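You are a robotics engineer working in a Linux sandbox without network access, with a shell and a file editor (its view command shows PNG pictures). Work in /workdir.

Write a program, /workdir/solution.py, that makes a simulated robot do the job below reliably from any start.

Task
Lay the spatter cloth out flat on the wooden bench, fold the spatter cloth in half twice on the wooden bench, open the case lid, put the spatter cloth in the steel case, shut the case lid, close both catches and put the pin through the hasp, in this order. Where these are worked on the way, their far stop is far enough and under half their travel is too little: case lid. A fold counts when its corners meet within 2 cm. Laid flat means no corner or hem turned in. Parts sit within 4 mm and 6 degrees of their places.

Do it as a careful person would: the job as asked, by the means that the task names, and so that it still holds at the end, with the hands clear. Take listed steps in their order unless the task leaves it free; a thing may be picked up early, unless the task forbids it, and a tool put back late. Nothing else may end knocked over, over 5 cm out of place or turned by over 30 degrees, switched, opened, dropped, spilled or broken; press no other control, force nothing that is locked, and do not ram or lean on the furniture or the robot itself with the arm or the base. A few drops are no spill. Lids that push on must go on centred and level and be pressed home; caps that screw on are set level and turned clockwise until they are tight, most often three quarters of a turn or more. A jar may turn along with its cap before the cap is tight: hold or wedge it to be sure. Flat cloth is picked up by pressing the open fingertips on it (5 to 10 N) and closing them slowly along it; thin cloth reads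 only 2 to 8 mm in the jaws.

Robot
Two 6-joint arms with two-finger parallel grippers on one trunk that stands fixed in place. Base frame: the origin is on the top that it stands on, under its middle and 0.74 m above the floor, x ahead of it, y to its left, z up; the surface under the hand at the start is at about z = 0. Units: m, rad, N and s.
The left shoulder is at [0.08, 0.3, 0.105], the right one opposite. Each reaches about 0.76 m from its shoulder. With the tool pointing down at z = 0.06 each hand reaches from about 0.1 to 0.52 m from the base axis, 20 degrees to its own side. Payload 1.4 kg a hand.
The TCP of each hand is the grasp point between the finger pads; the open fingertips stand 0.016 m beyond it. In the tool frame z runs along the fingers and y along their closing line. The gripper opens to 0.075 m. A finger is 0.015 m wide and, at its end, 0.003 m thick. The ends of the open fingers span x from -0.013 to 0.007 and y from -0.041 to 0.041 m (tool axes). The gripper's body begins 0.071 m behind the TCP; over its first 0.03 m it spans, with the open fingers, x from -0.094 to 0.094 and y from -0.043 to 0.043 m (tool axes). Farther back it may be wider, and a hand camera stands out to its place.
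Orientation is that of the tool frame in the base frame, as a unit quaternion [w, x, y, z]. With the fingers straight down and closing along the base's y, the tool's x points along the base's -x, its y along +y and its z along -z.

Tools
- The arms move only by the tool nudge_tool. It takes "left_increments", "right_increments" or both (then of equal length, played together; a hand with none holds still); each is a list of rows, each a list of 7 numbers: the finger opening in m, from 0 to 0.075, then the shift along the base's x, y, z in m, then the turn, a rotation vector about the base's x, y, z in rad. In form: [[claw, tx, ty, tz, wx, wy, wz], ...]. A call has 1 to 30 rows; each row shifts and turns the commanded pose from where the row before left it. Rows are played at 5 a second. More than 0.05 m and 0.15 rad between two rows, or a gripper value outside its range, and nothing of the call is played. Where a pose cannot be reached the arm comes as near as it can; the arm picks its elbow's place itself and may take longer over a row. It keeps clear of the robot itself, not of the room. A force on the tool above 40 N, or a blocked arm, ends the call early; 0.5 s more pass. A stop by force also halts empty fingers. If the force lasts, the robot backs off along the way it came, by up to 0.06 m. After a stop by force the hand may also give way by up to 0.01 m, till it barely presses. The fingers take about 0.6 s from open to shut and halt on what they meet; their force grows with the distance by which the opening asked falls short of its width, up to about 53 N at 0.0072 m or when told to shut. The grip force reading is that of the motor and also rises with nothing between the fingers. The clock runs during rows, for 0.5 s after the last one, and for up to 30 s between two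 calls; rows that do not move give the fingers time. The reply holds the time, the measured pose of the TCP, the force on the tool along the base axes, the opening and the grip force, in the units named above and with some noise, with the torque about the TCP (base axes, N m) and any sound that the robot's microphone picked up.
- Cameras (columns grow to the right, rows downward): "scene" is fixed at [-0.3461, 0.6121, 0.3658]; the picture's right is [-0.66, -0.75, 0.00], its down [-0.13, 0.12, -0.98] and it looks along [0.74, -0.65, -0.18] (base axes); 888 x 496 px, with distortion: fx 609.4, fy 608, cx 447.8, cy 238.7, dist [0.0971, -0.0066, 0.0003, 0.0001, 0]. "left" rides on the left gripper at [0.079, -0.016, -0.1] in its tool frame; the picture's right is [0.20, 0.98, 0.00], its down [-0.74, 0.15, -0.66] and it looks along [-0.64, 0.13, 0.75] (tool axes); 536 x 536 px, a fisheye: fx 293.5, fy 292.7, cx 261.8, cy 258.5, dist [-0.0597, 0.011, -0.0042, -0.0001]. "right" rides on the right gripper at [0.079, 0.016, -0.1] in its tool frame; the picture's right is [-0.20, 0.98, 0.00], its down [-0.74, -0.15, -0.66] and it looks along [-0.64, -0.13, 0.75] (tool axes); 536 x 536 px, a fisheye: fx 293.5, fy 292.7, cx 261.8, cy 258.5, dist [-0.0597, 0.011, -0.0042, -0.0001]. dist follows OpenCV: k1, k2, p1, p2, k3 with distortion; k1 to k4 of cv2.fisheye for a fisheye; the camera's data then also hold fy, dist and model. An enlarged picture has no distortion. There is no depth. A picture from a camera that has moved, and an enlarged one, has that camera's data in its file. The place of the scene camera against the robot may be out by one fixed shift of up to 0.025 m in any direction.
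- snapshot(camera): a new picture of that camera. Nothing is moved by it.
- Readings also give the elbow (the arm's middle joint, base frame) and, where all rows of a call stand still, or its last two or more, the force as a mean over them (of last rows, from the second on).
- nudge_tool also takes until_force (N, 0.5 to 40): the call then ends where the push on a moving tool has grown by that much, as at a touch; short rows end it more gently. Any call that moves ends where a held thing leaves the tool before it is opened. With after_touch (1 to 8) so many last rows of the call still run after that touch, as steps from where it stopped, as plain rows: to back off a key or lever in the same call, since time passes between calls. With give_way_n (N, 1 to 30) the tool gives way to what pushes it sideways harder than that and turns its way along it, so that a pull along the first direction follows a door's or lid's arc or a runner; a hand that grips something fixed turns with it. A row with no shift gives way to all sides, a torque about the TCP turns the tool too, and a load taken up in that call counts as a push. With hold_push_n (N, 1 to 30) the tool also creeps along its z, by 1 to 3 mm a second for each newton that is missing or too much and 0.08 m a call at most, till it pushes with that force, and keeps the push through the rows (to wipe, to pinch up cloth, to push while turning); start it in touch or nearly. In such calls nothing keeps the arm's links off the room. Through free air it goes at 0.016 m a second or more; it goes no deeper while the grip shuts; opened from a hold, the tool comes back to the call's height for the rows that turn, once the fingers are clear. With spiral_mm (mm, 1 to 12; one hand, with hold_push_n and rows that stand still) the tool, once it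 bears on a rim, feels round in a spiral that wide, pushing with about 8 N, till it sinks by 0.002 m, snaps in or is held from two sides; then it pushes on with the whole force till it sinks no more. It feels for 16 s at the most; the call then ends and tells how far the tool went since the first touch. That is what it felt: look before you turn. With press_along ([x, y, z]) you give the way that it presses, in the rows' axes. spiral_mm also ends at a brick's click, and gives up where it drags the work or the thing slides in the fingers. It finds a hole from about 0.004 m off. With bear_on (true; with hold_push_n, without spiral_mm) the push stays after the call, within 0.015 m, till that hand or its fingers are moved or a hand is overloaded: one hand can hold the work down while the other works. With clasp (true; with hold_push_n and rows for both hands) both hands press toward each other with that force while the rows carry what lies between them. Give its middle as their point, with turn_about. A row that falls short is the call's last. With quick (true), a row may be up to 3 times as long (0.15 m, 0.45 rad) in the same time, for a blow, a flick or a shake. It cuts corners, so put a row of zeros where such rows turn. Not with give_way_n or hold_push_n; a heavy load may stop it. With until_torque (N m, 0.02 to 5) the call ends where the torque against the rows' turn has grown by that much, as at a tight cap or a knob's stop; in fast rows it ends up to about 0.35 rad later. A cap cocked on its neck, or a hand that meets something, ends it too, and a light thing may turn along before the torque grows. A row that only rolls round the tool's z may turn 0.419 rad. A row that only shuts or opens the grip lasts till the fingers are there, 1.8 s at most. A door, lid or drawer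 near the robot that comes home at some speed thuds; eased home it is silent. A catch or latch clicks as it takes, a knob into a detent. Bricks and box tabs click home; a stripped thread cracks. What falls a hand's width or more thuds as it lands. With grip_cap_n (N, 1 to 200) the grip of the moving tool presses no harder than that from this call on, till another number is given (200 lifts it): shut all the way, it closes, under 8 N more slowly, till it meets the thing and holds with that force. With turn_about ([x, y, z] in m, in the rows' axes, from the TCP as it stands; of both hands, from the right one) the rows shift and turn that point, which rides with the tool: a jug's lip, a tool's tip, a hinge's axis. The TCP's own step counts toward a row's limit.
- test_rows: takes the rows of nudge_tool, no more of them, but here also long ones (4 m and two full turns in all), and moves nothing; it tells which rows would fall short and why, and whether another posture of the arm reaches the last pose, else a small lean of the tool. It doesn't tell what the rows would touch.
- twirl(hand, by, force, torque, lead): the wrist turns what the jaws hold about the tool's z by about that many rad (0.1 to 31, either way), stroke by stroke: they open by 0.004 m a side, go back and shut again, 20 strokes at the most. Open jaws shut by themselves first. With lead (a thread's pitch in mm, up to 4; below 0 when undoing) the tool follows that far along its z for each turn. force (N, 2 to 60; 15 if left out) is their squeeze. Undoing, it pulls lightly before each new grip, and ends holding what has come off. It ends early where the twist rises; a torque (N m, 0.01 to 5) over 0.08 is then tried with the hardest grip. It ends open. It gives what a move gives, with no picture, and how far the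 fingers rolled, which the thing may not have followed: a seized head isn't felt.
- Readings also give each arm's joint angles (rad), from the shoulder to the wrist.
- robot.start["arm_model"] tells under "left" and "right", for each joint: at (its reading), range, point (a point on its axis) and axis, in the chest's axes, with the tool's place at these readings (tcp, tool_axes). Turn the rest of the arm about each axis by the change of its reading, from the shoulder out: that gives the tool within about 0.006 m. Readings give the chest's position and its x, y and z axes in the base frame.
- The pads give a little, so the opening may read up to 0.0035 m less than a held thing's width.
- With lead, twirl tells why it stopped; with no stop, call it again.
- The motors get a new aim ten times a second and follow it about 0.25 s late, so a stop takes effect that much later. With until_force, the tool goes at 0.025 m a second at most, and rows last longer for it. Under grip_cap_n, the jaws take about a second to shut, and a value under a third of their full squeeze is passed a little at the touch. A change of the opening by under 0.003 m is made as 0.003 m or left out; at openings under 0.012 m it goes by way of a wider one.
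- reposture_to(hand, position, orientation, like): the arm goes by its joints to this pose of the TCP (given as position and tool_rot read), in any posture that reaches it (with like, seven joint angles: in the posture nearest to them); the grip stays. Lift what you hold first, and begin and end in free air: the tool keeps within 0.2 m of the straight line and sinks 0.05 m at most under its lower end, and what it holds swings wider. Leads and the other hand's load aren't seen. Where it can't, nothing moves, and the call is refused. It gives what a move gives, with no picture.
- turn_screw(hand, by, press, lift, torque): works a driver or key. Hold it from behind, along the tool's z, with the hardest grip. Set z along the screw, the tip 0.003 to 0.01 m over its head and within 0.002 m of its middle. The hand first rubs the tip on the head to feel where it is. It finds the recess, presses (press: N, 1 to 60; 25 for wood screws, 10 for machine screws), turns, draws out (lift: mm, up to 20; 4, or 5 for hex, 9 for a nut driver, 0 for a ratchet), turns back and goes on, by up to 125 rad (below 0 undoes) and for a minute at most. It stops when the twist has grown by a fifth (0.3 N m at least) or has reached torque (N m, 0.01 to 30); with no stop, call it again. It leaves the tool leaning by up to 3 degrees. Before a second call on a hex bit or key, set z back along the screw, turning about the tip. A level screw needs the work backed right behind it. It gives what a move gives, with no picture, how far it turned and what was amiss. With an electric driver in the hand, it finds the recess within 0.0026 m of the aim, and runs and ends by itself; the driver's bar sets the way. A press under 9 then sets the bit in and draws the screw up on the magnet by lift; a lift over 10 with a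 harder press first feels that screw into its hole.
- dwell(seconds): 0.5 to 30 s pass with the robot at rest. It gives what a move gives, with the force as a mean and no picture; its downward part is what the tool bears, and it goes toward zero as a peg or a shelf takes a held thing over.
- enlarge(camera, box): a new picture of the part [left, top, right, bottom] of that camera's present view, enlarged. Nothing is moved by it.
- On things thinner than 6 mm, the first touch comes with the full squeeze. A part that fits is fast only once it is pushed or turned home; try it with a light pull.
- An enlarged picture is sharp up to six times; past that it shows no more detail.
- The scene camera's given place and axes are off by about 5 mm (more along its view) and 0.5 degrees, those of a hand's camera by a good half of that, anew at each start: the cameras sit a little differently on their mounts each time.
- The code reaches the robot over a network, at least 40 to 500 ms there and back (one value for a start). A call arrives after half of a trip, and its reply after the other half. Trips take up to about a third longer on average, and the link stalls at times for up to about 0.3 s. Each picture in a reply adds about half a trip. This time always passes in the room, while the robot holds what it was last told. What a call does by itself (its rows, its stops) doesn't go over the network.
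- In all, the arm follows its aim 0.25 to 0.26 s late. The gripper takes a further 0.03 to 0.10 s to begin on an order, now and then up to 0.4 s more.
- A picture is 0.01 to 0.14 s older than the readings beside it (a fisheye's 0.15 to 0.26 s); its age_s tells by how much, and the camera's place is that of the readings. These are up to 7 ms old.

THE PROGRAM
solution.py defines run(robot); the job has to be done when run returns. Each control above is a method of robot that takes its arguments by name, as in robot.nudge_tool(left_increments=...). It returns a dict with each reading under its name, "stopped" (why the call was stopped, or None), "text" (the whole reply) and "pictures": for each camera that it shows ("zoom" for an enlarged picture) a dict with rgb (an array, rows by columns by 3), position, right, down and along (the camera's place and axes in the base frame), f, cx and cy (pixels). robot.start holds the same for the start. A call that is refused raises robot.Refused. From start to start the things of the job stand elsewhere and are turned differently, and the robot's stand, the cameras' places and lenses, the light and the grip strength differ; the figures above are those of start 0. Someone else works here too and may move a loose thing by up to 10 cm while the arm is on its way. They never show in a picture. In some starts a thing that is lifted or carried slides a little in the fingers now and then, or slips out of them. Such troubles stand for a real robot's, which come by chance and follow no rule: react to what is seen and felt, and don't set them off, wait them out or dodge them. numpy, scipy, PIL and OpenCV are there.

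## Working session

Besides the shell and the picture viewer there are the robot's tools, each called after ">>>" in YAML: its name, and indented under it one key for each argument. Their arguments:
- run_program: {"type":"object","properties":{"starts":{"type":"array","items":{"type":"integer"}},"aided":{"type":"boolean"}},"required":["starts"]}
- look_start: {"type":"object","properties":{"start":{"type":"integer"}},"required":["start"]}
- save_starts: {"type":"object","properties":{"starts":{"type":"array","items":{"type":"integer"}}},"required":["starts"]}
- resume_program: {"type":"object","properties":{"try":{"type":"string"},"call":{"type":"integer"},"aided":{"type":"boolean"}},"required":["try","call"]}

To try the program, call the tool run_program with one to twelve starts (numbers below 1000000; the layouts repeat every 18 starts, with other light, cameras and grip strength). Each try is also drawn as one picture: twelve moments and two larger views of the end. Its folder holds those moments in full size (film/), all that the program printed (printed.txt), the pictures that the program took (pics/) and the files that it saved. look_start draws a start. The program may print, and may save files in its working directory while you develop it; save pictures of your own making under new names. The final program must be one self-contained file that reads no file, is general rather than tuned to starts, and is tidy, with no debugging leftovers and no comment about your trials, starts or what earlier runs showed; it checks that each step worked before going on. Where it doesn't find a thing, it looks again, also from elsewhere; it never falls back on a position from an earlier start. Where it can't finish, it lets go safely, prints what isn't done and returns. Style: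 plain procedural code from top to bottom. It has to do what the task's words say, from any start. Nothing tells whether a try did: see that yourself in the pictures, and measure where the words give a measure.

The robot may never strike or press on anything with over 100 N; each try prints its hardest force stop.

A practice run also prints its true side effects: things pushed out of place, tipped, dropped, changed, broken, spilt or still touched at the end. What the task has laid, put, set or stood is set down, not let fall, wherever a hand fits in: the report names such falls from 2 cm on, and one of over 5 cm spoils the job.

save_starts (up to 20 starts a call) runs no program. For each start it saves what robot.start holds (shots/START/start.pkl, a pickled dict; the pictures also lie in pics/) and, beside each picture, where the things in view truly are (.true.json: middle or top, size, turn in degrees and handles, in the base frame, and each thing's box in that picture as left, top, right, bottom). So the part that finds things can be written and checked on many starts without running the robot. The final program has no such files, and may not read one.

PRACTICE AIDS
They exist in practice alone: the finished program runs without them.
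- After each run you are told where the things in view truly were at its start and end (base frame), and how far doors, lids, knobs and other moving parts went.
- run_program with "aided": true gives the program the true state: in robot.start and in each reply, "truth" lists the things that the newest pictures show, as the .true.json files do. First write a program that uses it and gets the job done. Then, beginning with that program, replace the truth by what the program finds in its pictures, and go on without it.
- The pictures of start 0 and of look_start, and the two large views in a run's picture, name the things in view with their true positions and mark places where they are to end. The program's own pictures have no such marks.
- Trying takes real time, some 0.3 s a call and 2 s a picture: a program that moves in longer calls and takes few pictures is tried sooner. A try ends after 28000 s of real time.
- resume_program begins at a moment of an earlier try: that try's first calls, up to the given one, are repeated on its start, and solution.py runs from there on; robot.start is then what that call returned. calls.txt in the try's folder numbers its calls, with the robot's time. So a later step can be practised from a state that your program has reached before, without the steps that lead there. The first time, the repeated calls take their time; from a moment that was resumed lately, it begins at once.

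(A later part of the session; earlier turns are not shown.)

```bash
cd /workdir; cat dev/v15.py; for s in 1 2 3 4 7 8 9 17; do echo == $s; grep -E "STATE|HANG|near hem|Failed|not found|pinched|lowest" runs/016_start$s/log.txt | grep -v " tip \[" | sed -E 's/ w=[0-9]+//; s/([0-9]\.[0-9]{3})[0-9]+/\1/g' | cut -c1-200; done
```

```text
exec(open('/workdir/dev/al2.py').read()); use('b_calib','c_move','d_hold','e_see')
run=int(sys.argv[1]); ims=[]
for s in map(int,sys.argv[2:]):
    V=load(run,s)
    for i,v in enumerate(V):
        w='/'.join(v['where'])
        if 'hand' not in v:
            ims.append(cv2.resize(bgr(v,f"s{s} v{i} {v['where'][-3:-1][0]} {v['where'][-2]}")[:, 200:820],(520,416)))
        elif 'survey' in w and (i+1==len(V) or 'survey' not in '/'.join(V[i+1]['where'])):
            ims.append(cv2.resize(topview(v,label=f's{s} v{i}',s=s),(520,416)))
mont(ims,4,'/workdir/dev/a.png',0.9)
print(len(ims))
== 1
[12 t=28] STATE 0 0.29 0.072 [[-0.028,-0.282,0.001],[-0.016,-0.437,0.001],[-0.069,-0.336,0.054],[-0.149,-0.254,0.001]] area 0.284 views 4 last 3
[22 t=48] pinched right 0.001
[24 t=54]   view 7 None main/cloth_part/take_lowest [[0.032,-0.201,0.367],[0.081,-0.283,0.579],[0.069,-0.303,0.301],[0.096,-0.28,0.202]] 0.17 0.604
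[26 t=58]   view 8 left cloth_part/take_lowest/look_over [[0.037,-0.204,0.368],[0.08,-0.283,0.579],[0.072,-0.293,0.302],[0.101,-0.246,0.203]] 0.17 0.604
[28 t=62]   view 9 left cloth_part/take_lowest/look_over [[0.028,-0.208,0.368],[0.08,-0.283,0.579],[0.07,-0.295,0.302],[0.099,-0.244,0.203]] 0.17 0.604
[28 t=62] lowest [0.119,-0.251,0.242] [0.035,0.029,-0.338]
[30 t=66]   view 10 left main/cloth_part/take_lowest [[0.027,-0.208,0.368],[0.08,-0.283,0.58],[0.071,-0.296,0.302],[0.099,-0.244,0.204]] 0.17 0.604
[30 t=66] lowest [0.116,-0.250,0.242] cost 2.564e-31 [0.535,-0.834,0.128]
[33 t=71]   view 11 left main/cloth_part/take_lowest [[0.034,-0.202,0.369],[0.08,-0.283,0.58],[0.072,-0.298,0.302],[0.122,-0.278,0.206]] 0.17 0.605
[35 t=84]   view 12 left main/cloth_part/take_lowest [[0.007,-0.218,0.369],[0.08,-0.283,0.58],[0.075,-0.307,0.303],[0.126,-0.267,0.213]] 0.16 0.605
[64 t=143] pinched right 0.003
[80 t=167] HANG before [[0.08,-0.49,0.31],[0.11,-0.44,0.04],[0.09,-0.48,0.31],[0.11,-0.24,0.26]] 0.15
[82 t=170] HANG shaken [[-0.08,-0.5,0.31],[-0.01,-0.44,0.04],[-0.06,-0.49,0.31],[-0.05,-0.24,0.27]] 0.18
[102 t=217] STATE 1 0.4 0.034 [[-0.129,-0.488,0.008],[0.08,-0.445,0.001],[-0.141,-0.484,0.014],[-0.102,-0.22,0.001]] area 0.418 views 5 last 29
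[102 t=217] near hem [-0.133,-0.344,0.001] [-0.136,-0.492,0.001] {'left': 0.012, 'right': 0.012} [0.362,0.096]
[114 t=238] pinched right 0
[127 t=263] pinched right 0
[138 t=288] STATE 2 0.42 0.035 [[-0.138,-0.507,0.001],[0.079,-0.446,0.001],[-0.148,-0.482,0.005],[-0.101,-0.219,0.001]] area 0.429 views 4 last 39
[148 t=305] pinched right 0.002
[150 t=311]   view 43 None main/cloth_part/take_lowest [[0.103,-0.24,0.388],[0.065,-0.322,0.57],[0.11,-0.272,0.358],[0.076,-0.218,0.274]] 0.15 0.605
[152 t=315]   view 44 left cloth_part/take_lowest/look_over [[0.102,-0.238,0.389],[0.065,-0.322,0.57],[0.112,-0.265,0.359],[0.079,-0.209,0.276]] 0.16 0.605
[154 t=318]   view 45 left cloth_part/take_lowest/look_over [[0.102,-0.238,0.389],[0.064,-0.321,0.57],[0.112,-0.265,0.359],[0.079,-0.21,0.276]] 0.16 0.605
[154 t=318] lowest [0.080,-0.212,0.298] [-0.000,0.069,-0.282]
[156 t=321]   view 46 left main/cloth_part/take_lowest [[0.102,-0.237,0.389],[0.064,-0.321,0.57],[0.112,-0.265,0.359],[0.079,-0.209,0.276]] 0.16 0.605
[156 t=321] lowest [0.078,-0.210,0.298] cost 2.564e-31 [0.535,-0.834,0.128]
[162 t=329]   view 47 left main/cloth_part/take_lowest [[0.102,-0.237,0.389],[0.064,-0.321,0.571],[0.112,-0.264,0.359],[0.079,-0.209,0.276]] 0.15 0.605
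[164 t=342]   view 48 left main/cloth_part/take_lowest [[0.102,-0.246,0.387],[0.064,-0.321,0.571],[0.11,-0.273,0.358],[0.069,-0.196,0.286]] 0.13 0.606
[198 t=419] STATE 3 0.38 0.039 [[-0.024,-0.39,0.001],[0.117,-0.575,0.021],[0.005,-0.362,0.002],[0.022,-0.197,0.001]] area 0.392 views 5 last 57
== 2
[10 t=14] STATE 0 0.28 0.053 [[-0.04,-0.243,0.001],[0.032,-0.369,0.001],[-0.018,-0.318,0.034],[-0.173,-0.269,0.001]] area 0.262 views 3 last 2
[19 t=32] pinched right 0.002
[21 t=37]   view 6 None main/cloth_part/take_lowest [[0.139,-0.243,0.355],[0.081,-0.284,0.576],[0.067,-0.286,0.294],[0.105,-0.288,0.192]] 0.15 0.595
[23 t=41]   view 7 left cloth_part/take_lowest/look_over [[0.092,-0.203,0.353],[0.081,-0.284,0.577],[0.073,-0.28,0.294],[0.134,-0.278,0.195]] 0.16 0.595
[25 t=44]   view 8 left cloth_part/take_lowest/look_over [[0.09,-0.203,0.353],[0.081,-0.284,0.577],[0.074,-0.282,0.294],[0.131,-0.278,0.195]] 0.16 0.595
[25 t=44] lowest [0.133,-0.282,0.222] [0.047,-0.000,-0.356]
[27 t=48]   view 9 left main/cloth_part/take_lowest [[0.09,-0.204,0.353],[0.081,-0.284,0.577],[0.074,-0.282,0.294],[0.128,-0.277,0.195]] 0.16 0.595
[27 t=48] lowest [0.132,-0.282,0.226] cost 2.564e-31 [0.535,-0.834,0.128]
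[30 t=52]   view 10 left main/cloth_part/take_lowest [[0.096,-0.209,0.351],[0.081,-0.284,0.577],[0.076,-0.279,0.295],[0.145,-0.287,0.198]] 0.17 0.595
[32 t=59]   view 11 left main/cloth_part/take_lowest [[0.064,-0.19,0.354],[0.08,-0.284,0.577],[0.08,-0.282,0.295],[0.136,-0.292,0.199]] 0.16 0.595
[65 t=120] STATE 1 0.48 0.04 [[-0.034,-0.36,0.003],[0.097,-0.575,0.001],[-0.074,-0.342,0.001],[0.107,-0.177,0.006]] area 0.502 views 5 last 20
[77 t=143] pinched right 0.002
[79 t=149]   view 24 None main/cloth_part/take_lowest [[0.141,-0.302,0.453],[0.124,-0.29,0.553],[0.121,-0.332,0.412],[0.08,-0.221,0.285]] 0.1 0.608
[81 t=153]   view 25 left cloth_part/take_lowest/look_over [[0.14,-0.301,0.453],[0.122,-0.29,0.551],[0.122,-0.333,0.413],[0.072,-0.23,0.283]] 0.11 0.608
[83 t=155]   view 26 left cloth_part/take_lowest/look_over [[0.14,-0.3,0.453],[0.122,-0.29,0.551],[0.122,-0.332,0.413],[0.073,-0.23,0.284]] 0.1 0.608
[83 t=155] lowest [0.071,-0.231,0.306] [-0.007,0.049,-0.266]
[85 t=158]   view 27 left main/cloth_part/take_lowest [[0.14,-0.301,0.453],[0.122,-0.29,0.552],[0.122,-0.332,0.413],[0.073,-0.229,0.284]] 0.1 0.608
[85 t=158] lowest [0.070,-0.229,0.306] cost 2.564e-31 [0.535,-0.834,0.128]
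[88 t=162]   view 28 left main/cloth_part/take_lowest [[0.14,-0.301,0.454],[0.122,-0.29,0.552],[0.122,-0.332,0.413],[0.073,-0.228,0.284]] 0.1 0.608
[90 t=170]   view 29 left main/cloth_part/take_lowest [[0.14,-0.298,0.454],[0.122,-0.288,0.553],[0.123,-0.33,0.413],[0.072,-0.235,0.284]] 0.1 0.609
[119 t=214] pinched right 0.002
[137 t=238] HANG before [[0.1,-0.49,0.31],[0.1,-0.49,0.05],[0.11,-0.2,0.05],[0.1,-0.21,0.31]] 0.1
[157 t=284] STATE 2 0.83 0.037 [[-0.121,-0.5,0.001],[0.12,-0.486,0.001],[0.121,-0.204,0.001],[-0.148,-0.208,0.001]] area 0.864 views 5 last 45
[157 t=284] near hem [-0.149,-0.211,0.001] [-0.125,-0.429,0.001] {'left': 0.012, 'right': np.float64(0.014)} [0.023,0.035]
[168 t=308] pinched right 0.002
[179 t=324] pinched left 0.002
[191 t=340] HANG before [[0.07,-0.52,0.27],[0.13,-0.52,0.04],[0.11,-0.26,0.04],[0.11,-0.26,0.3]] 0.13
[210 t=385] STATE 3 0.73 0.037 [[-0.087,-0.557,0.017],[0.103,-0.503,0.001],[0.097,-0.272,0.001],[-0.145,-0.269,0.005]] area 0.760 views 5 last 61
== 3
[10 t=22] STATE 0 0.29 0.072 [[-0.024,-0.238,0.001],[0.039,-0.376,0.001],[-0.042,-0.305,0.047],[-0.176,-0.271,0.001]] area 0.298 views 3 last 2
[22 t=43] pinched right 0.002
[24 t=48]   view 6 None main/cloth_part/take_lowest [[0.018,-0.185,0.354],[0.028,-0.277,0.568],[0.02,-0.289,0.294],[0.043,-0.266,0.192]] 0.17 0.593
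[26 t=53]   view 7 left cloth_part/take_lowest/look_over [[0.014,-0.212,0.351],[0.028,-0.277,0.568],[0.022,-0.293,0.294],[0.068,-0.253,0.194]] 0.16 0.594
[28 t=56]   view 8 left cloth_part/take_lowest/look_over [[0.004,-0.218,0.349],[0.028,-0.277,0.568],[0.024,-0.294,0.294],[0.065,-0.248,0.195]] 0.17 0.594
[28 t=56] lowest [0.081,-0.267,0.222] [0.051,0.010,-0.348]
[30 t=60]   view 9 left main/cloth_part/take_lowest [[0.007,-0.217,0.35],[0.028,-0.277,0.568],[0.024,-0.293,0.294],[0.065,-0.248,0.195]] 0.16 0.594
[30 t=60] lowest [0.073,-0.254,0.222] cost 2.564e-31 [0.535,-0.834,0.128]
[33 t=64]   view 10 left main/cloth_part/take_lowest [[0.009,-0.214,0.35],[0.028,-0.277,0.568],[0.022,-0.29,0.294],[0.078,-0.272,0.197]] 0.17 0.594
[35 t=68]   view 11 left main/cloth_part/take_lowest [[-0.02,-0.211,0.353],[0.028,-0.277,0.569],[0.022,-0.285,0.295],[0.074,-0.257,0.203]] 0.16 0.595
[64 t=129] pinched right 0.002
[82 t=156] HANG before [[0.11,-0.34,0.13],[0.08,-0.44,0.04],[0.08,-0.49,0.31],[0.08,-0.19,0.3]] 0.15
[84 t=164] HANG shaken [[0.13,-0.33,0.13],[0.08,-0.43,0.05],[0.08,-0.49,0.31],[0.08,-0.18,0.3]] 0.16
[104 t=213] STATE 1 0.71 0.035 [[0.05,-0.315,0.002],[0.107,-0.443,0.001],[-0.167,-0.496,0.001],[-0.148,-0.197,0.013]] area 0.732 views 5 last 28
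[104 t=213] near hem [-0.176,-0.245,0.001] [-0.172,-0.504,0.001] {'left': np.float64(0.043), 'right': np.float64(0.015)} [0.251,0.229]
[117 t=237] pinched right 0.002
[133 t=270] pinched left 0.002
[148 t=293] HANG before [[0.15,-0.26,0.06],[0.09,-0.47,0.06],[0.09,-0.46,0.3],[0.12,-0.22,0.27]] 0.11
[150 t=300] HANG shaken [[0.12,-0.25,0.07],[0.08,-0.45,0.06],[0.09,-0.46,0.3],[0.11,-0.22,0.28]] 0.11
[167 t=347] STATE 2 0.71 0.038 [[0.049,-0.196,0.006],[0.075,-0.43,0.001],[-0.163,-0.465,0.001],[-0.152,-0.204,0.014]] area 0.715 views 4 last 44
[167 t=347] near hem [-0.157,-0.2,0.001] [-0.18,-0.477,0.001] {'left': np.float64(0.038), 'right': np.float64(0.038)} [0.094,0.030]
[178 t=371] pinched right 0.002
[192 t=393] pinched left 0.003
[201 t=407] HANG before [[0.08,-0.31,0.12],[0.09,-0.44,0.07],[0.09,-0.49,0.28],[0.09,-0.23,0.29]] 0.13
[203 t=415] HANG shaken [[0.08,-0.32,0.11],[0.1,-0.45,0.06],[0.09,-0.5,0.28],[0.09,-0.24,0.29]] 0.14
[222 t=464] STATE 3 0.67 0.038 [[0.026,-0.296,0.003],[0.069,-0.445,0.001],[-0.165,-0.493,0.001],[-0.156,-0.219,0.003]] area 0.679 views 5 last 61
== 4
[10 t=20] STATE 0 0.29 0.056 [[0.013,-0.222,0.005],[0.074,-0.363,0.001],[0.036,-0.317,0.032],[-0.142,-0.256,0.001]] area 0.276 views 3 last 2
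[22 t=41] pinched right 0.001
[24 t=46]   view 6 None main/cloth_part/take_lowest [[-0.026,-0.323,0.358],[-0.025,-0.281,0.572],[-0.058,-0.297,0.291],[0.008,-0.223,0.202]] 0.16 0.596
[26 t=50]   view 7 left cloth_part/take_lowest/look_over [[-0.027,-0.323,0.359],[-0.025,-0.281,0.573],[-0.063,-0.299,0.292],[0.001,-0.231,0.201]] 0.16 0.596
[28 t=54]   view 8 left cloth_part/take_lowest/look_over [[-0.028,-0.323,0.359],[-0.025,-0.281,0.573],[-0.064,-0.298,0.292],[0.001,-0.231,0.201]] 0.16 0.596
[28 t=54] lowest [-0.016,-0.234,0.254] [0.006,0.046,-0.318]
[30 t=56]   view 9 left main/cloth_part/take_lowest [[-0.028,-0.323,0.359],[-0.025,-0.281,0.573],[-0.064,-0.298,0.292],[0.001,-0.231,0.201]] 0.16 0.596
[30 t=56] lowest [-0.016,-0.234,0.254] cost 2.564e-31 [0.535,-0.834,0.128]
[33 t=60]   view 10 left main/cloth_part/take_lowest [[-0.023,-0.337,0.361],[-0.025,-0.281,0.573],[-0.057,-0.307,0.292],[0.017,-0.236,0.2]] 0.15 0.596
[35 t=72]   view 11 left main/cloth_part/take_lowest [[-0.029,-0.348,0.365],[-0.025,-0.28,0.573],[-0.058,-0.301,0.294],[-0.012,-0.245,0.206]] 0.14 0.597
[67 t=132] STATE 1 0.41 0.039 [[-0.063,-0.369,0.001],[-0.0,-0.549,0.001],[-0.095,-0.349,0.001],[-0.002,-0.159,0.001]] area 0.412 views 4 last 19
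[79 t=150] pinched right 0
[92 t=168] pinched right 0.001
[94 t=174]   view 26 None main/cloth_part/take_lowest [[0.014,-0.25,0.165],[-0.065,-0.266,0.313],[-0.034,-0.283,0.573],[0.031,-0.327,0.293]] 0.12 0.585
[96 t=177]   view 27 left cloth_part/take_lowest/look_over [[0.01,-0.246,0.165],[-0.063,-0.261,0.314],[-0.034,-0.283,0.574],[0.021,-0.33,0.292]] 0.11 0.585
[98 t=181]   view 28 left cloth_part/take_lowest/look_over [[0.006,-0.245,0.165],[-0.066,-0.261,0.314],[-0.034,-0.283,0.574],[0.019,-0.33,0.292]] 0.11 0.585
[98 t=181] lowest [0.008,-0.260,0.19] [0.028,0.02,-0.382]
[100 t=186]   view 29 left main/cloth_part/take_lowest [[0.006,-0.246,0.165],[-0.065,-0.263,0.314],[-0.034,-0.283,0.574],[0.021,-0.329,0.292]] 0.11 0.585
[100 t=186] lowest [0.005,-0.252,0.19] cost 0.01 [0.540,-0.841,0.029]
[102 t=189]   view 30 left main/cloth_part/take_lowest [[0.023,-0.244,0.166],[-0.067,-0.27,0.313],[-0.034,-0.283,0.574],[0.028,-0.33,0.293]] 0.11 0.585
[104 t=197]   view 31 left main/cloth_part/take_lowest [[0.01,-0.255,0.164],[-0.056,-0.259,0.314],[-0.034,-0.283,0.574],[0.021,-0.337,0.294]] 0.1 0.585
[136 t=263] STATE 2 0.42 0.039 [[-0.026,-0.167,0.001],[-0.08,-0.36,0.003],[0.033,-0.562,0.033],[-0.106,-0.327,0.005]] area 0.395 views 4 last 39
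[148 t=285] pinched right 0.002
[150 t=290]   view 43 None main/cloth_part/take_lowest [[-0.044,-0.284,0.306],[0.037,-0.282,0.208],[-0.079,-0.243,0.342],[-0.022,-0.279,0.574]] 0.19 0.595
[152 t=294]   view 44 left cloth_part/take_lowest/look_over [[-0.041,-0.286,0.306],[0.021,-0.288,0.207],[-0.072,-0.253,0.34],[-0.022,-0.28,0.574]] 0.18 0.595
[154 t=297]   view 45 left cloth_part/take_lowest/look_over [[-0.043,-0.28,0.305],[0.019,-0.295,0.207],[-0.07,-0.253,0.34],[-0.022,-0.28,0.574]] 0.18 0.596
[154 t=297] lowest [0.032,-0.320,0.226] [0.055,-0.039,-0.346]
[156 t=302]   view 46 left main/cloth_part/take_lowest [[-0.04,-0.291,0.306],[0.022,-0.296,0.208],[-0.065,-0.252,0.34],[-0.022,-0.28,0.574]] 0.18 0.596
[156 t=302] lowest [0.029,-0.303,0.23] cost 2.564e-31 [0.535,-0.834,0.128]
[159 t=305]   view 47 left main/cloth_part/take_lowest [[-0.048,-0.29,0.306],[0.028,-0.314,0.212],[-0.053,-0.239,0.342],[-0.022,-0.28,0.575]] 0.17 0.596
[161 t=314]   view 48 left main/cloth_part/take_lowest [[-0.047,-0.285,0.307],[0.032,-0.316,0.21],[-0.05,-0.237,0.342],[-0.022,-0.28,0.575]] 0.17 0.596
[165 t=320]   view 49 left cloth_part/take_lowest/look_over [[-0.047,-0.28,0.307],[0.017,-0.298,0.208],[-0.063,-0.252,0.34],[-0.021,-0.28,0.576]] 0.17 0.597
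[167 t=324]   view 50 left cloth_part/take_lowest/look_over [[-0.047,-0.283,0.308],[0.022,-0.292,0.208],[-0.07,-0.253,0.341],[-0.021,-0.28,0.576]] 0.18 0.597
[167 t=324] lowest [0.042,-0.324,0.23] [0.065,-0.042,-0.344]
[169 t=328]   view 51 left main/cloth_part/take_lowest [[-0.047,-0.283,0.308],[0.021,-0.295,0.209],[-0.068,-0.25,0.341],[-0.021,-0.28,0.576]] 0.18 0.597
[169 t=328] lowest [0.020,-0.297,0.23] cost 2.564e-31 [0.535,-0.834,0.128]
[172 t=331]   view 52 left main/cloth_part/take_lowest [[-0.051,-0.289,0.308],[0.031,-0.306,0.212],[-0.05,-0.239,0.343],[-0.021,-0.28,0.576]] 0.17 0.598
[174 t=340]   view 53 left main/cloth_part/take_lowest [[-0.041,-0.286,0.31],[0.038,-0.295,0.212],[-0.066,-0.243,0.343],[-0.021,-0.28,0.577]] 0.17 0.598
[178 t=347]   view 54 left cloth_part/take_lowest/look_over [[-0.046,-0.28,0.308],[0.024,-0.293,0.21],[-0.07,-0.248,0.343],[-0.021,-0.28,0.577]] 0.17 0.598
[180 t=349]   view 55 left cloth_part/take_lowest/look_over [[-0.044,-0.279,0.307],[0.024,-0.295,0.21],[-0.068,-0.25,0.342],[-0.021,-0.28,0.577]] 0.17 0.598
[180 t=349] lowest [0.086,-0.337,0.23] [0.108,-0.056,-0.345]
[182 t=353]   view 56 left main/cloth_part/take_lowest [[-0.046,-0.283,0.308],[0.02,-0.293,0.21],[-0.067,-0.253,0.342],[-0.021,-0.28,0.577]] 0.17 0.598
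[182 t=353] lowest [0.021,-0.292,0.23] cost 2.564e-31 [0.535,-0.834,0.128]
[185 t=356]   view 57 left main/cloth_part/take_lowest [[-0.047,-0.309,0.316],[0.024,-0.288,0.21],[-0.072,-0.252,0.342],[-0.021,-0.28,0.577]] 0.16 0.598
[187 t=358]   view 58 left main/cloth_part/take_lowest [[-0.043,-0.298,0.311],[0.015,-0.299,0.211],[-0.071,-0.253,0.343],[-0.021,-0.28,0.577]] 0.15 0.598
[217 t=413] pinched right 0.002
[227 t=426] HANG before [[0.01,-0.36,0.24],[0.03,-0.28,0.26],[0.01,-0.31,0.08],[0.06,-0.47,0.13]] 0.16
[247 t=472] STATE 3 0.43 0.056 [[-0.156,-0.37,0.01],[-0.184,-0.314,0.001],[-0.053,-0.314,0.001],[-0.063,-0.491,0.001]] area 0.432 views 5 last 74
== 7
[11 t=22] STATE 0 0.28 0.066 [[0.026,-0.277,0.002],[-0.003,-0.428,0.001],[-0.022,-0.392,0.066],[-0.107,-0.208,0.004]] area 0.269 views 3 last 2
[22 t=42] pinched right 0.002
[24 t=47]   view 6 None main/cloth_part/take_lowest [[-0.013,-0.375,0.357],[-0.04,-0.285,0.563],[0.06,-0.251,0.328],[-0.066,-0.308,0.199]] 0.16 0.597
[26 t=51]   view 7 left cloth_part/take_lowest/look_over [[-0.076,-0.273,0.345],[-0.04,-0.285,0.564],[0.003,-0.196,0.317],[0.035,-0.289,0.198]] 0.17 0.597
[28 t=53]   view 8 left cloth_part/take_lowest/look_over [[-0.075,-0.271,0.345],[-0.041,-0.285,0.564],[0.002,-0.196,0.317],[0.034,-0.287,0.198]] 0.17 0.598
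[28 t=53] lowest [0.028,-0.295,0.234] [0.048,-0.012,-0.337]
[30 t=57]   view 9 left main/cloth_part/take_lowest [[-0.074,-0.27,0.346],[-0.041,-0.285,0.564],[0.001,-0.195,0.317],[0.034,-0.287,0.198]] 0.17 0.598
[30 t=57] lowest [0.025,-0.286,0.234] cost 2.564e-31 [0.535,-0.834,0.128]
[33 t=60]   view 10 left main/cloth_part/take_lowest [[-0.076,-0.264,0.346],[-0.041,-0.285,0.564],[0.001,-0.211,0.314],[0.042,-0.271,0.204]] 0.15 0.598
[35 t=63]   view 11 left main/cloth_part/take_lowest [[-0.077,-0.272,0.345],[-0.041,-0.285,0.564],[0.007,-0.215,0.318],[0.024,-0.278,0.203]] 0.14 0.598
[58 t=109] pinched right 0.002
[66 t=119] HANG before [[0.01,-0.33,0.07],[0.02,-0.53,0.29],[-0.03,-0.26,0.37],[0.04,-0.2,0.28]] 0.22
[68 t=126] HANG shaken [[0.01,-0.35,0.07],[0.02,-0.54,0.3],[-0.04,-0.26,0.37],[0.03,-0.21,0.27]] 0.21
[87 t=172] STATE 1 0.41 0.051 [[-0.049,-0.353,0.001],[-0.208,-0.512,0.011],[-0.176,-0.304,0.042],[-0.161,-0.251,0.001]] area 0.428 views 5 last 28
[87 t=172] near hem [-0.274,-0.287,0.001] [-0.181,-0.556,0.001] {'left': 0.018, 'right': 0.05} [0.303,11.667]
[98 t=188] pinched right 0
[111 t=209] pinched right 0.001
[113 t=214]   view 35 None main/cloth_part/take_lowest [[-0.033,-0.279,0.578],[-0.049,-0.336,0.304],[0.013,-0.263,0.339],[-0.024,-0.322,0.312]] 0.12 0.592
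[115 t=218]   view 36 left cloth_part/take_lowest/look_over [[-0.033,-0.279,0.579],[-0.055,-0.33,0.304],[0.014,-0.262,0.34],[-0.03,-0.319,0.312]] 0.12 0.592
[117 t=220]   view 37 left cloth_part/take_lowest/look_over [[-0.033,-0.279,0.579],[-0.058,-0.33,0.305],[0.015,-0.262,0.341],[-0.033,-0.317,0.312]] 0.13 0.592
[117 t=220] lowest [-0.011,-0.209,0.282] [0.008,0.067,-0.295]
[119 t=223]   view 38 left main/cloth_part/take_lowest [[-0.033,-0.279,0.579],[-0.058,-0.33,0.305],[0.014,-0.262,0.341],[-0.034,-0.317,0.312]] 0.12 0.592
[119 t=223] lowest [-0.011,-0.209,0.282] cost 2.564e-31 [0.535,-0.834,0.128]
[122 t=227]   view 39 left main/cloth_part/take_lowest [[-0.033,-0.279,0.579],[-0.058,-0.312,0.303],[0.051,-0.252,0.338],[-0.031,-0.311,0.311]] 0.11 0.593
[124 t=234]   view 40 left main/cloth_part/take_lowest [[-0.034,-0.279,0.58],[-0.071,-0.319,0.307],[0.039,-0.264,0.337],[-0.045,-0.306,0.312]] 0.11 0.593
[157 t=302] STATE 2 0.36 0.044 [[0.011,-0.518,0.035],[-0.112,-0.317,0.006],[0.039,-0.274,0.019],[-0.054,-0.286,0.001]] area 0.349 views 5 last 49
[168 t=322] pinched right 0.002
[170 t=328]   view 53 None main/cloth_part/take_lowest [[-0.12,-0.246,0.356],[-0.04,-0.283,0.563],[-0.07,-0.206,0.314],[0.038,-0.319,0.202]] 0.19 0.599
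[172 t=331]   view 54 left cloth_part/take_lowest/look_over [[-0.059,-0.231,0.35],[-0.04,-0.283,0.564],[-0.049,-0.196,0.313],[0.026,-0.313,0.203]] 0.17 0.6
[174 t=335]   view 55 left cloth_part/take_lowest/look_over [[-0.057,-0.234,0.349],[-0.04,-0.283,0.564],[-0.045,-0.196,0.313],[0.024,-0.315,0.203]] 0.17 0.6
[174 t=335] lowest [0.033,-0.333,0.226] [0.053,-0.051,-0.348]
[176 t=339]   view 56 left main/cloth_part/take_lowest [[-0.058,-0.233,0.35],[-0.04,-0.283,0.565],[-0.043,-0.195,0.313],[0.025,-0.316,0.203]] 0.17 0.6
[176 t=339] lowest [0.020,-0.322,0.23] cost 2.564e-31 [0.535,-0.834,0.128]
[179 t=342]   view 57 left main/cloth_part/take_lowest [[-0.048,-0.233,0.35],[-0.04,-0.283,0.565],[0.02,-0.229,0.31],[0.04,-0.333,0.208]] 0.17 0.6
[181 t=351]   view 58 left main/cloth_part/take_lowest [[-0.052,-0.234,0.35],[-0.04,-0.284,0.565],[0.025,-0.233,0.312],[0.037,-0.332,0.203]] 0.17 0.6
[202 t=407] STATE 3 0.41 0.052 [[-0.164,-0.386,0.001],[0.005,-0.497,0.007],[-0.014,-0.332,0.014],[0.008,-0.2,0.008]] area 0.420 views 4 last 65
== 8
[10 t=18] STATE 0 0.3 0.049 [[-0.011,-0.241,0.001],[0.053,-0.376,0.002],[-0.059,-0.274,0.036],[-0.149,-0.257,0.001]] area 0.294 views 3 last 2
[20 t=32] pinched right 0.002
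[22 t=37]   view 6 None main/cloth_part/take_lowest [[0.093,-0.308,0.366],[0.062,-0.288,0.57],[0.03,-0.264,0.3],[0.117,-0.223,0.21]] 0.15 0.601
[24 t=40]   view 7 left cloth_part/take_lowest/look_over [[0.08,-0.304,0.362],[0.062,-0.288,0.571],[0.02,-0.261,0.303],[0.118,-0.235,0.207]] 0.15 0.602
[26 t=43]   view 8 left cloth_part/take_lowest/look_over [[0.08,-0.304,0.362],[0.062,-0.288,0.571],[0.019,-0.261,0.303],[0.118,-0.236,0.207]] 0.16 0.602
[26 t=43] lowest [0.109,-0.232,0.238] [0.030,0.05,-0.340]
[28 t=46]   view 9 left main/cloth_part/take_lowest [[0.078,-0.305,0.362],[0.062,-0.288,0.571],[0.019,-0.26,0.303],[0.122,-0.239,0.207]] 0.16 0.602
[28 t=46] lowest [0.110,-0.230,0.246] cost 2.564e-31 [0.535,-0.834,0.128]
[32 t=50]   view 10 left main/cloth_part/take_lowest [[0.078,-0.321,0.364],[0.062,-0.288,0.571],[0.026,-0.258,0.303],[0.14,-0.258,0.209]] 0.16 0.602
[34 t=53]   view 11 left main/cloth_part/take_lowest [[0.076,-0.312,0.364],[0.062,-0.288,0.571],[0.019,-0.253,0.304],[0.162,-0.269,0.212]] 0.17 0.602
[38 t=59]   view 12 left cloth_part/take_lowest/look_over [[0.077,-0.305,0.363],[0.062,-0.288,0.571],[0.014,-0.261,0.304],[0.127,-0.25,0.207]] 0.16 0.602
[40 t=61]   view 13 left cloth_part/take_lowest/look_over [[0.077,-0.304,0.363],[0.062,-0.288,0.571],[0.015,-0.262,0.304],[0.124,-0.243,0.207]] 0.16 0.602
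[40 t=61] lowest [0.119,-0.240,0.234] [0.040,0.042,-0.346]
[42 t=65]   view 14 left main/cloth_part/take_lowest [[0.078,-0.304,0.363],[0.062,-0.288,0.571],[0.016,-0.263,0.304],[0.122,-0.241,0.207]] 0.16 0.602
[42 t=65] lowest [0.126,-0.244,0.238] cost 2.564e-31 [0.535,-0.834,0.128]
[45 t=69]   view 15 left main/cloth_part/take_lowest [[0.069,-0.324,0.366],[0.061,-0.288,0.571],[0.027,-0.258,0.304],[0.155,-0.259,0.211]] 0.16 0.603
[47 t=76]   view 16 left main/cloth_part/take_lowest [[0.068,-0.32,0.365],[0.061,-0.288,0.572],[0.021,-0.256,0.305],[0.127,-0.248,0.212]] 0.15 0.603
[77 t=126] pinched right 0.001
[93 t=145] HANG before [[0.1,-0.37,0.06],[0.08,-0.52,0.13],[0.09,-0.43,0.18],[0.1,-0.22,0.28]] 0.2
[112 t=179] STATE 1 0.56 0.045 [[0.103,-0.315,0.001],[0.051,-0.544,0.006],[-0.057,-0.445,0.02],[-0.11,-0.281,0.02]] area 0.564 views 5 last 32
[112 t=179] near hem [-0.111,-0.276,0.001] [-0.18,-0.403,0.001] {'left': 0.012, 'right': 0.012} [0.058,1.391]
[122 t=205] pinched right 0.002
[124 t=210]   view 36 None main/cloth_part/take_lowest [[0.141,-0.325,0.321],[0.07,-0.288,0.577],[0.052,-0.299,0.313],[0.098,-0.259,0.179]] 0.15 0.592
[126 t=213]   view 37 left cloth_part/take_lowest/look_over [[0.154,-0.332,0.324],[0.07,-0.288,0.577],[0.071,-0.303,0.312],[0.125,-0.267,0.179]] 0.16 0.592
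[128 t=217]   view 38 left cloth_part/take_lowest/look_over [[0.149,-0.325,0.323],[0.07,-0.288,0.578],[0.062,-0.308,0.314],[0.12,-0.274,0.179]] 0.16 0.593
[128 t=217] lowest [0.119,-0.282,0.206] [0.036,-0.000,-0.374]
[130 t=220]   view 39 left main/cloth_part/take_lowest [[0.149,-0.325,0.324],[0.07,-0.288,0.578],[0.064,-0.309,0.314],[0.122,-0.275,0.179]] 0.16 0.593
[130 t=220] lowest [0.118,-0.279,0.206] cost 2.564e-31 [0.535,-0.834,0.128]
[133 t=224]   view 40 left main/cloth_part/take_lowest [[0.144,-0.326,0.322],[0.069,-0.288,0.578],[0.06,-0.314,0.315],[0.126,-0.285,0.181]] 0.15 0.593
[135 t=227]   view 41 left main/cloth_part/take_lowest [[0.14,-0.336,0.323],[0.069,-0.288,0.578],[0.053,-0.291,0.308],[0.125,-0.279,0.182]] 0.14 0.593
[164 t=272] pinched right 0.008
[174 t=284] HANG before [[0.14,-0.31,0.08],[0.09,-0.53,0.28],[0.08,-0.28,0.25],[0.09,-0.16,0.29]] 0.27
    raise Failed("the cloth was not found")
<run_path>.Failed: the cloth was not found
== 9
[10 t=21] STATE 0 0.27 0.054 [[-0.021,-0.254,0.001],[0.056,-0.384,0.001],[-0.042,-0.264,0.022],[-0.147,-0.266,0.001]] area 0.254 views 3 last 2
[23 t=42] pinched right 0.001
[25 t=47]   view 6 None main/cloth_part/take_lowest [[0.019,-0.33,0.322],[0.026,-0.285,0.572],[0.005,-0.265,0.29],[0.064,-0.234,0.178]] 0.17 0.587
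[27 t=51]   view 7 left cloth_part/take_lowest/look_over [[0.056,-0.311,0.325],[0.026,-0.285,0.573],[0.002,-0.301,0.288],[0.014,-0.23,0.178]] 0.16 0.588
[29 t=54]   view 8 left cloth_part/take_lowest/look_over [[0.045,-0.321,0.324],[0.026,-0.285,0.573],[0.004,-0.297,0.287],[0.026,-0.225,0.178]] 0.17 0.588
[29 t=54] lowest [0.037,-0.235,0.202] [0.007,0.050,-0.373]
[31 t=60]   view 9 left main/cloth_part/take_lowest [[0.051,-0.316,0.325],[0.026,-0.285,0.573],[0.003,-0.298,0.288],[0.02,-0.226,0.178]] 0.17 0.588
[31 t=60] lowest [0.036,-0.234,0.202] cost 0.003 [0.616,-0.776,0.128]
[33 t=63]   view 10 left main/cloth_part/take_lowest [[0.045,-0.318,0.324],[0.026,-0.285,0.573],[0.004,-0.295,0.288],[0.04,-0.245,0.181]] 0.17 0.588
[35 t=66]   view 11 left main/cloth_part/take_lowest [[0.034,-0.329,0.325],[0.025,-0.285,0.573],[0.014,-0.298,0.287],[0.023,-0.217,0.187]] 0.15 0.588
[65 t=124] pinched right 0.002
[79 t=144] HANG before [[0.1,-0.44,0.21],[0.08,-0.42,0.05],[0.08,-0.47,0.31],[0.07,-0.2,0.32]] 0.14
[81 t=151] HANG shaken [[0.08,-0.42,0.2],[0.09,-0.42,0.05],[0.08,-0.47,0.32],[0.07,-0.2,0.32]] 0.14
[101 t=194] STATE 1 0.61 0.039 [[-0.012,-0.411,0.002],[0.106,-0.443,0.001],[-0.187,-0.496,0.008],[-0.157,-0.211,0.013]] area 0.619 views 5 last 28
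[101 t=194] near hem [-0.164,-0.21,0.001] [-0.189,-0.503,0.001] {'left': np.float64(0.047), 'right': np.float64(0.047)} [0.067,0.077]
[112 t=218] pinched right 0.002
[124 t=242] pinched left 0.003
[135 t=257] HANG before [[0.08,-0.42,0.18],[0.11,-0.41,0.05],[0.07,-0.48,0.31],[0.09,-0.24,0.3]] 0.14
[137 t=265] HANG shaken [[0.08,-0.42,0.18],[0.09,-0.42,0.04],[0.07,-0.48,0.31],[0.09,-0.25,0.3]] 0.12
[156 t=312] STATE 2 0.59 0.051 [[-0.024,-0.415,0.002],[0.099,-0.424,0.001],[-0.188,-0.511,0.016],[-0.175,-0.245,0.001]] area 0.595 views 5 last 45
[156 t=312] near hem [-0.186,-0.298,0.001] [-0.194,-0.374,0.001] {'left': 0.012, 'right': 0.012} [0.207,0.032]
[167 t=336] pinched right 0
[180 t=356] pinched right 0
[193 t=390] STATE 3 0.65 0.047 [[0.007,-0.401,0.002],[0.124,-0.403,0.001],[-0.157,-0.506,0.009],[-0.171,-0.242,0.001]] area 0.652 views 4 last 55
== 17
[12 t=22] STATE 0 0.27 0.066 [[0.017,-0.289,0.001],[0.054,-0.424,0.001],[0.041,-0.345,0.062],[-0.117,-0.252,0.001]] area 0.253 views 4 last 3
[23 t=45] pinched right 0.001
[25 t=51]   view 7 None main/cloth_part/take_lowest [[0.065,-0.24,0.22],[0.127,-0.289,0.398],[0.021,-0.325,0.533],[0.136,-0.313,0.269]] 0.13 0.584
[27 t=55]   view 8 left cloth_part/take_lowest/look_over [[0.074,-0.238,0.22],[0.129,-0.288,0.399],[0.021,-0.324,0.534],[0.138,-0.309,0.27]] 0.11 0.584
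[29 t=59]   view 9 left cloth_part/take_lowest/look_over [[0.075,-0.237,0.22],[0.129,-0.287,0.399],[0.021,-0.324,0.534],[0.139,-0.308,0.27]] 0.11 0.585
[29 t=59] lowest [0.070,-0.244,0.246] [-0.011,0.036,-0.33]
[31 t=63]   view 10 left main/cloth_part/take_lowest [[0.075,-0.237,0.22],[0.129,-0.287,0.399],[0.021,-0.324,0.534],[0.138,-0.308,0.27]] 0.11 0.585
[31 t=63] lowest [0.066,-0.241,0.246] cost 2.564e-31 [0.535,-0.834,0.128]
[34 t=68]   view 11 left main/cloth_part/take_lowest [[0.075,-0.237,0.221],[0.129,-0.287,0.399],[0.021,-0.324,0.534],[0.138,-0.308,0.27]] 0.11 0.585
[36 t=70]   view 12 left main/cloth_part/take_lowest [[0.077,-0.251,0.219],[0.128,-0.286,0.399],[0.021,-0.323,0.534],[0.139,-0.306,0.27]] 0.12 0.585
[64 t=127] pinched right 0.002
[85 t=156] HANG before [[0.12,-0.18,0.21],[0.12,-0.25,0.01],[0.1,-0.5,0.0],[0.05,-0.46,0.24]] 0.18
[87 t=158] HANG shaken [[0.02,-0.18,0.22],[0.04,-0.2,0.02],[0.02,-0.49,0.0],[-0.03,-0.46,0.24]] 0.18
[106 t=202] STATE 1 0.72 0.039 [[-0.108,-0.206,0.008],[0.089,-0.189,0.001],[0.113,-0.493,0.001],[-0.11,-0.496,0.003]] area 0.720 views 5 last 29
[106 t=202] near hem [-0.12,-0.229,0.001] [-0.107,-0.498,0.001] {'left': 0.05, 'right': 0.018} [0.005,0.046]
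[117 t=226] pinched right 0.002
[129 t=251] pinched left 0.003
[141 t=269] HANG before [[0.09,-0.23,0.25],[0.09,-0.24,0.1],[0.14,-0.5,0.11],[0.1,-0.49,0.3]] 0.16
[143 t=271] HANG shaken [[-0.07,-0.23,0.26],[-0.04,-0.24,0.11],[-0.02,-0.5,0.11],[-0.04,-0.49,0.3]] 0.17
[160 t=305] STATE 2 0.39 0.044 [[-0.021,-0.189,0.001],[0.041,-0.204,0.001],[0.05,-0.506,0.001],[-0.062,-0.462,0.001]] area 0.373 views 4 last 45
[160 t=305] near hem [-0.065,-0.279,0.001] [-0.061,-0.46,0.001] {'left': 0.012, 'right': 0.012} [0.014,0.042]
[170 t=328] pinched right 0.001
[172 t=334]   view 49 None main/cloth_part/take_lowest [[0.054,-0.272,0.171],[0.029,-0.297,0.314],[0.078,-0.288,0.578],[0.083,-0.349,0.302]] 0.11 0.591
[174 t=338]   view 50 left cloth_part/take_lowest/look_over [[0.058,-0.266,0.171],[0.03,-0.292,0.313],[0.077,-0.288,0.578],[0.076,-0.344,0.301]] 0.1 0.591
[176 t=342]   view 51 left cloth_part/take_lowest/look_over [[0.057,-0.265,0.172],[0.029,-0.291,0.313],[0.077,-0.288,0.578],[0.074,-0.344,0.302]] 0.1 0.591
[176 t=342] lowest [0.068,-0.279,0.194] [-0.016,0.002,-0.385]
[178 t=346]   view 52 left main/cloth_part/take_lowest [[0.057,-0.265,0.172],[0.029,-0.29,0.314],[0.077,-0.288,0.578],[0.073,-0.343,0.302]] 0.1 0.591
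[178 t=346] lowest [0.057,-0.270,0.198] cost 0.01 [0.540,-0.841,0.029]
[181 t=350]   view 53 left main/cloth_part/take_lowest [[0.058,-0.265,0.172],[0.029,-0.29,0.314],[0.077,-0.287,0.578],[0.073,-0.342,0.302]] 0.1 0.591
[183 t=359]   view 54 left main/cloth_part/take_lowest [[0.044,-0.248,0.192],[0.028,-0.284,0.314],[0.077,-0.287,0.579],[0.069,-0.342,0.302]] 0.1 0.592
[214 t=421] STATE 3 0.42 0.028 [[0.045,-0.167,0.007],[-0.014,-0.368,0.002],[0.067,-0.573,0.028],[-0.043,-0.339,0.001]] area 0.424 views 4 last 62
```

```bash
cd /workdir; python3 dev/v15.py 16 2 3 9 17
```

```text
44
```

View /workdir/dev/a.png

```text
read_image /workdir/dev/a.png failed: ret.returncode=1, ret.stderr=b'convert: the picture is 1872x4118 pixels; each side may be at most 4096\n'
```

```bash
cd /workdir; python3 dev/v15.py 16 2 3
```

```text
22
```

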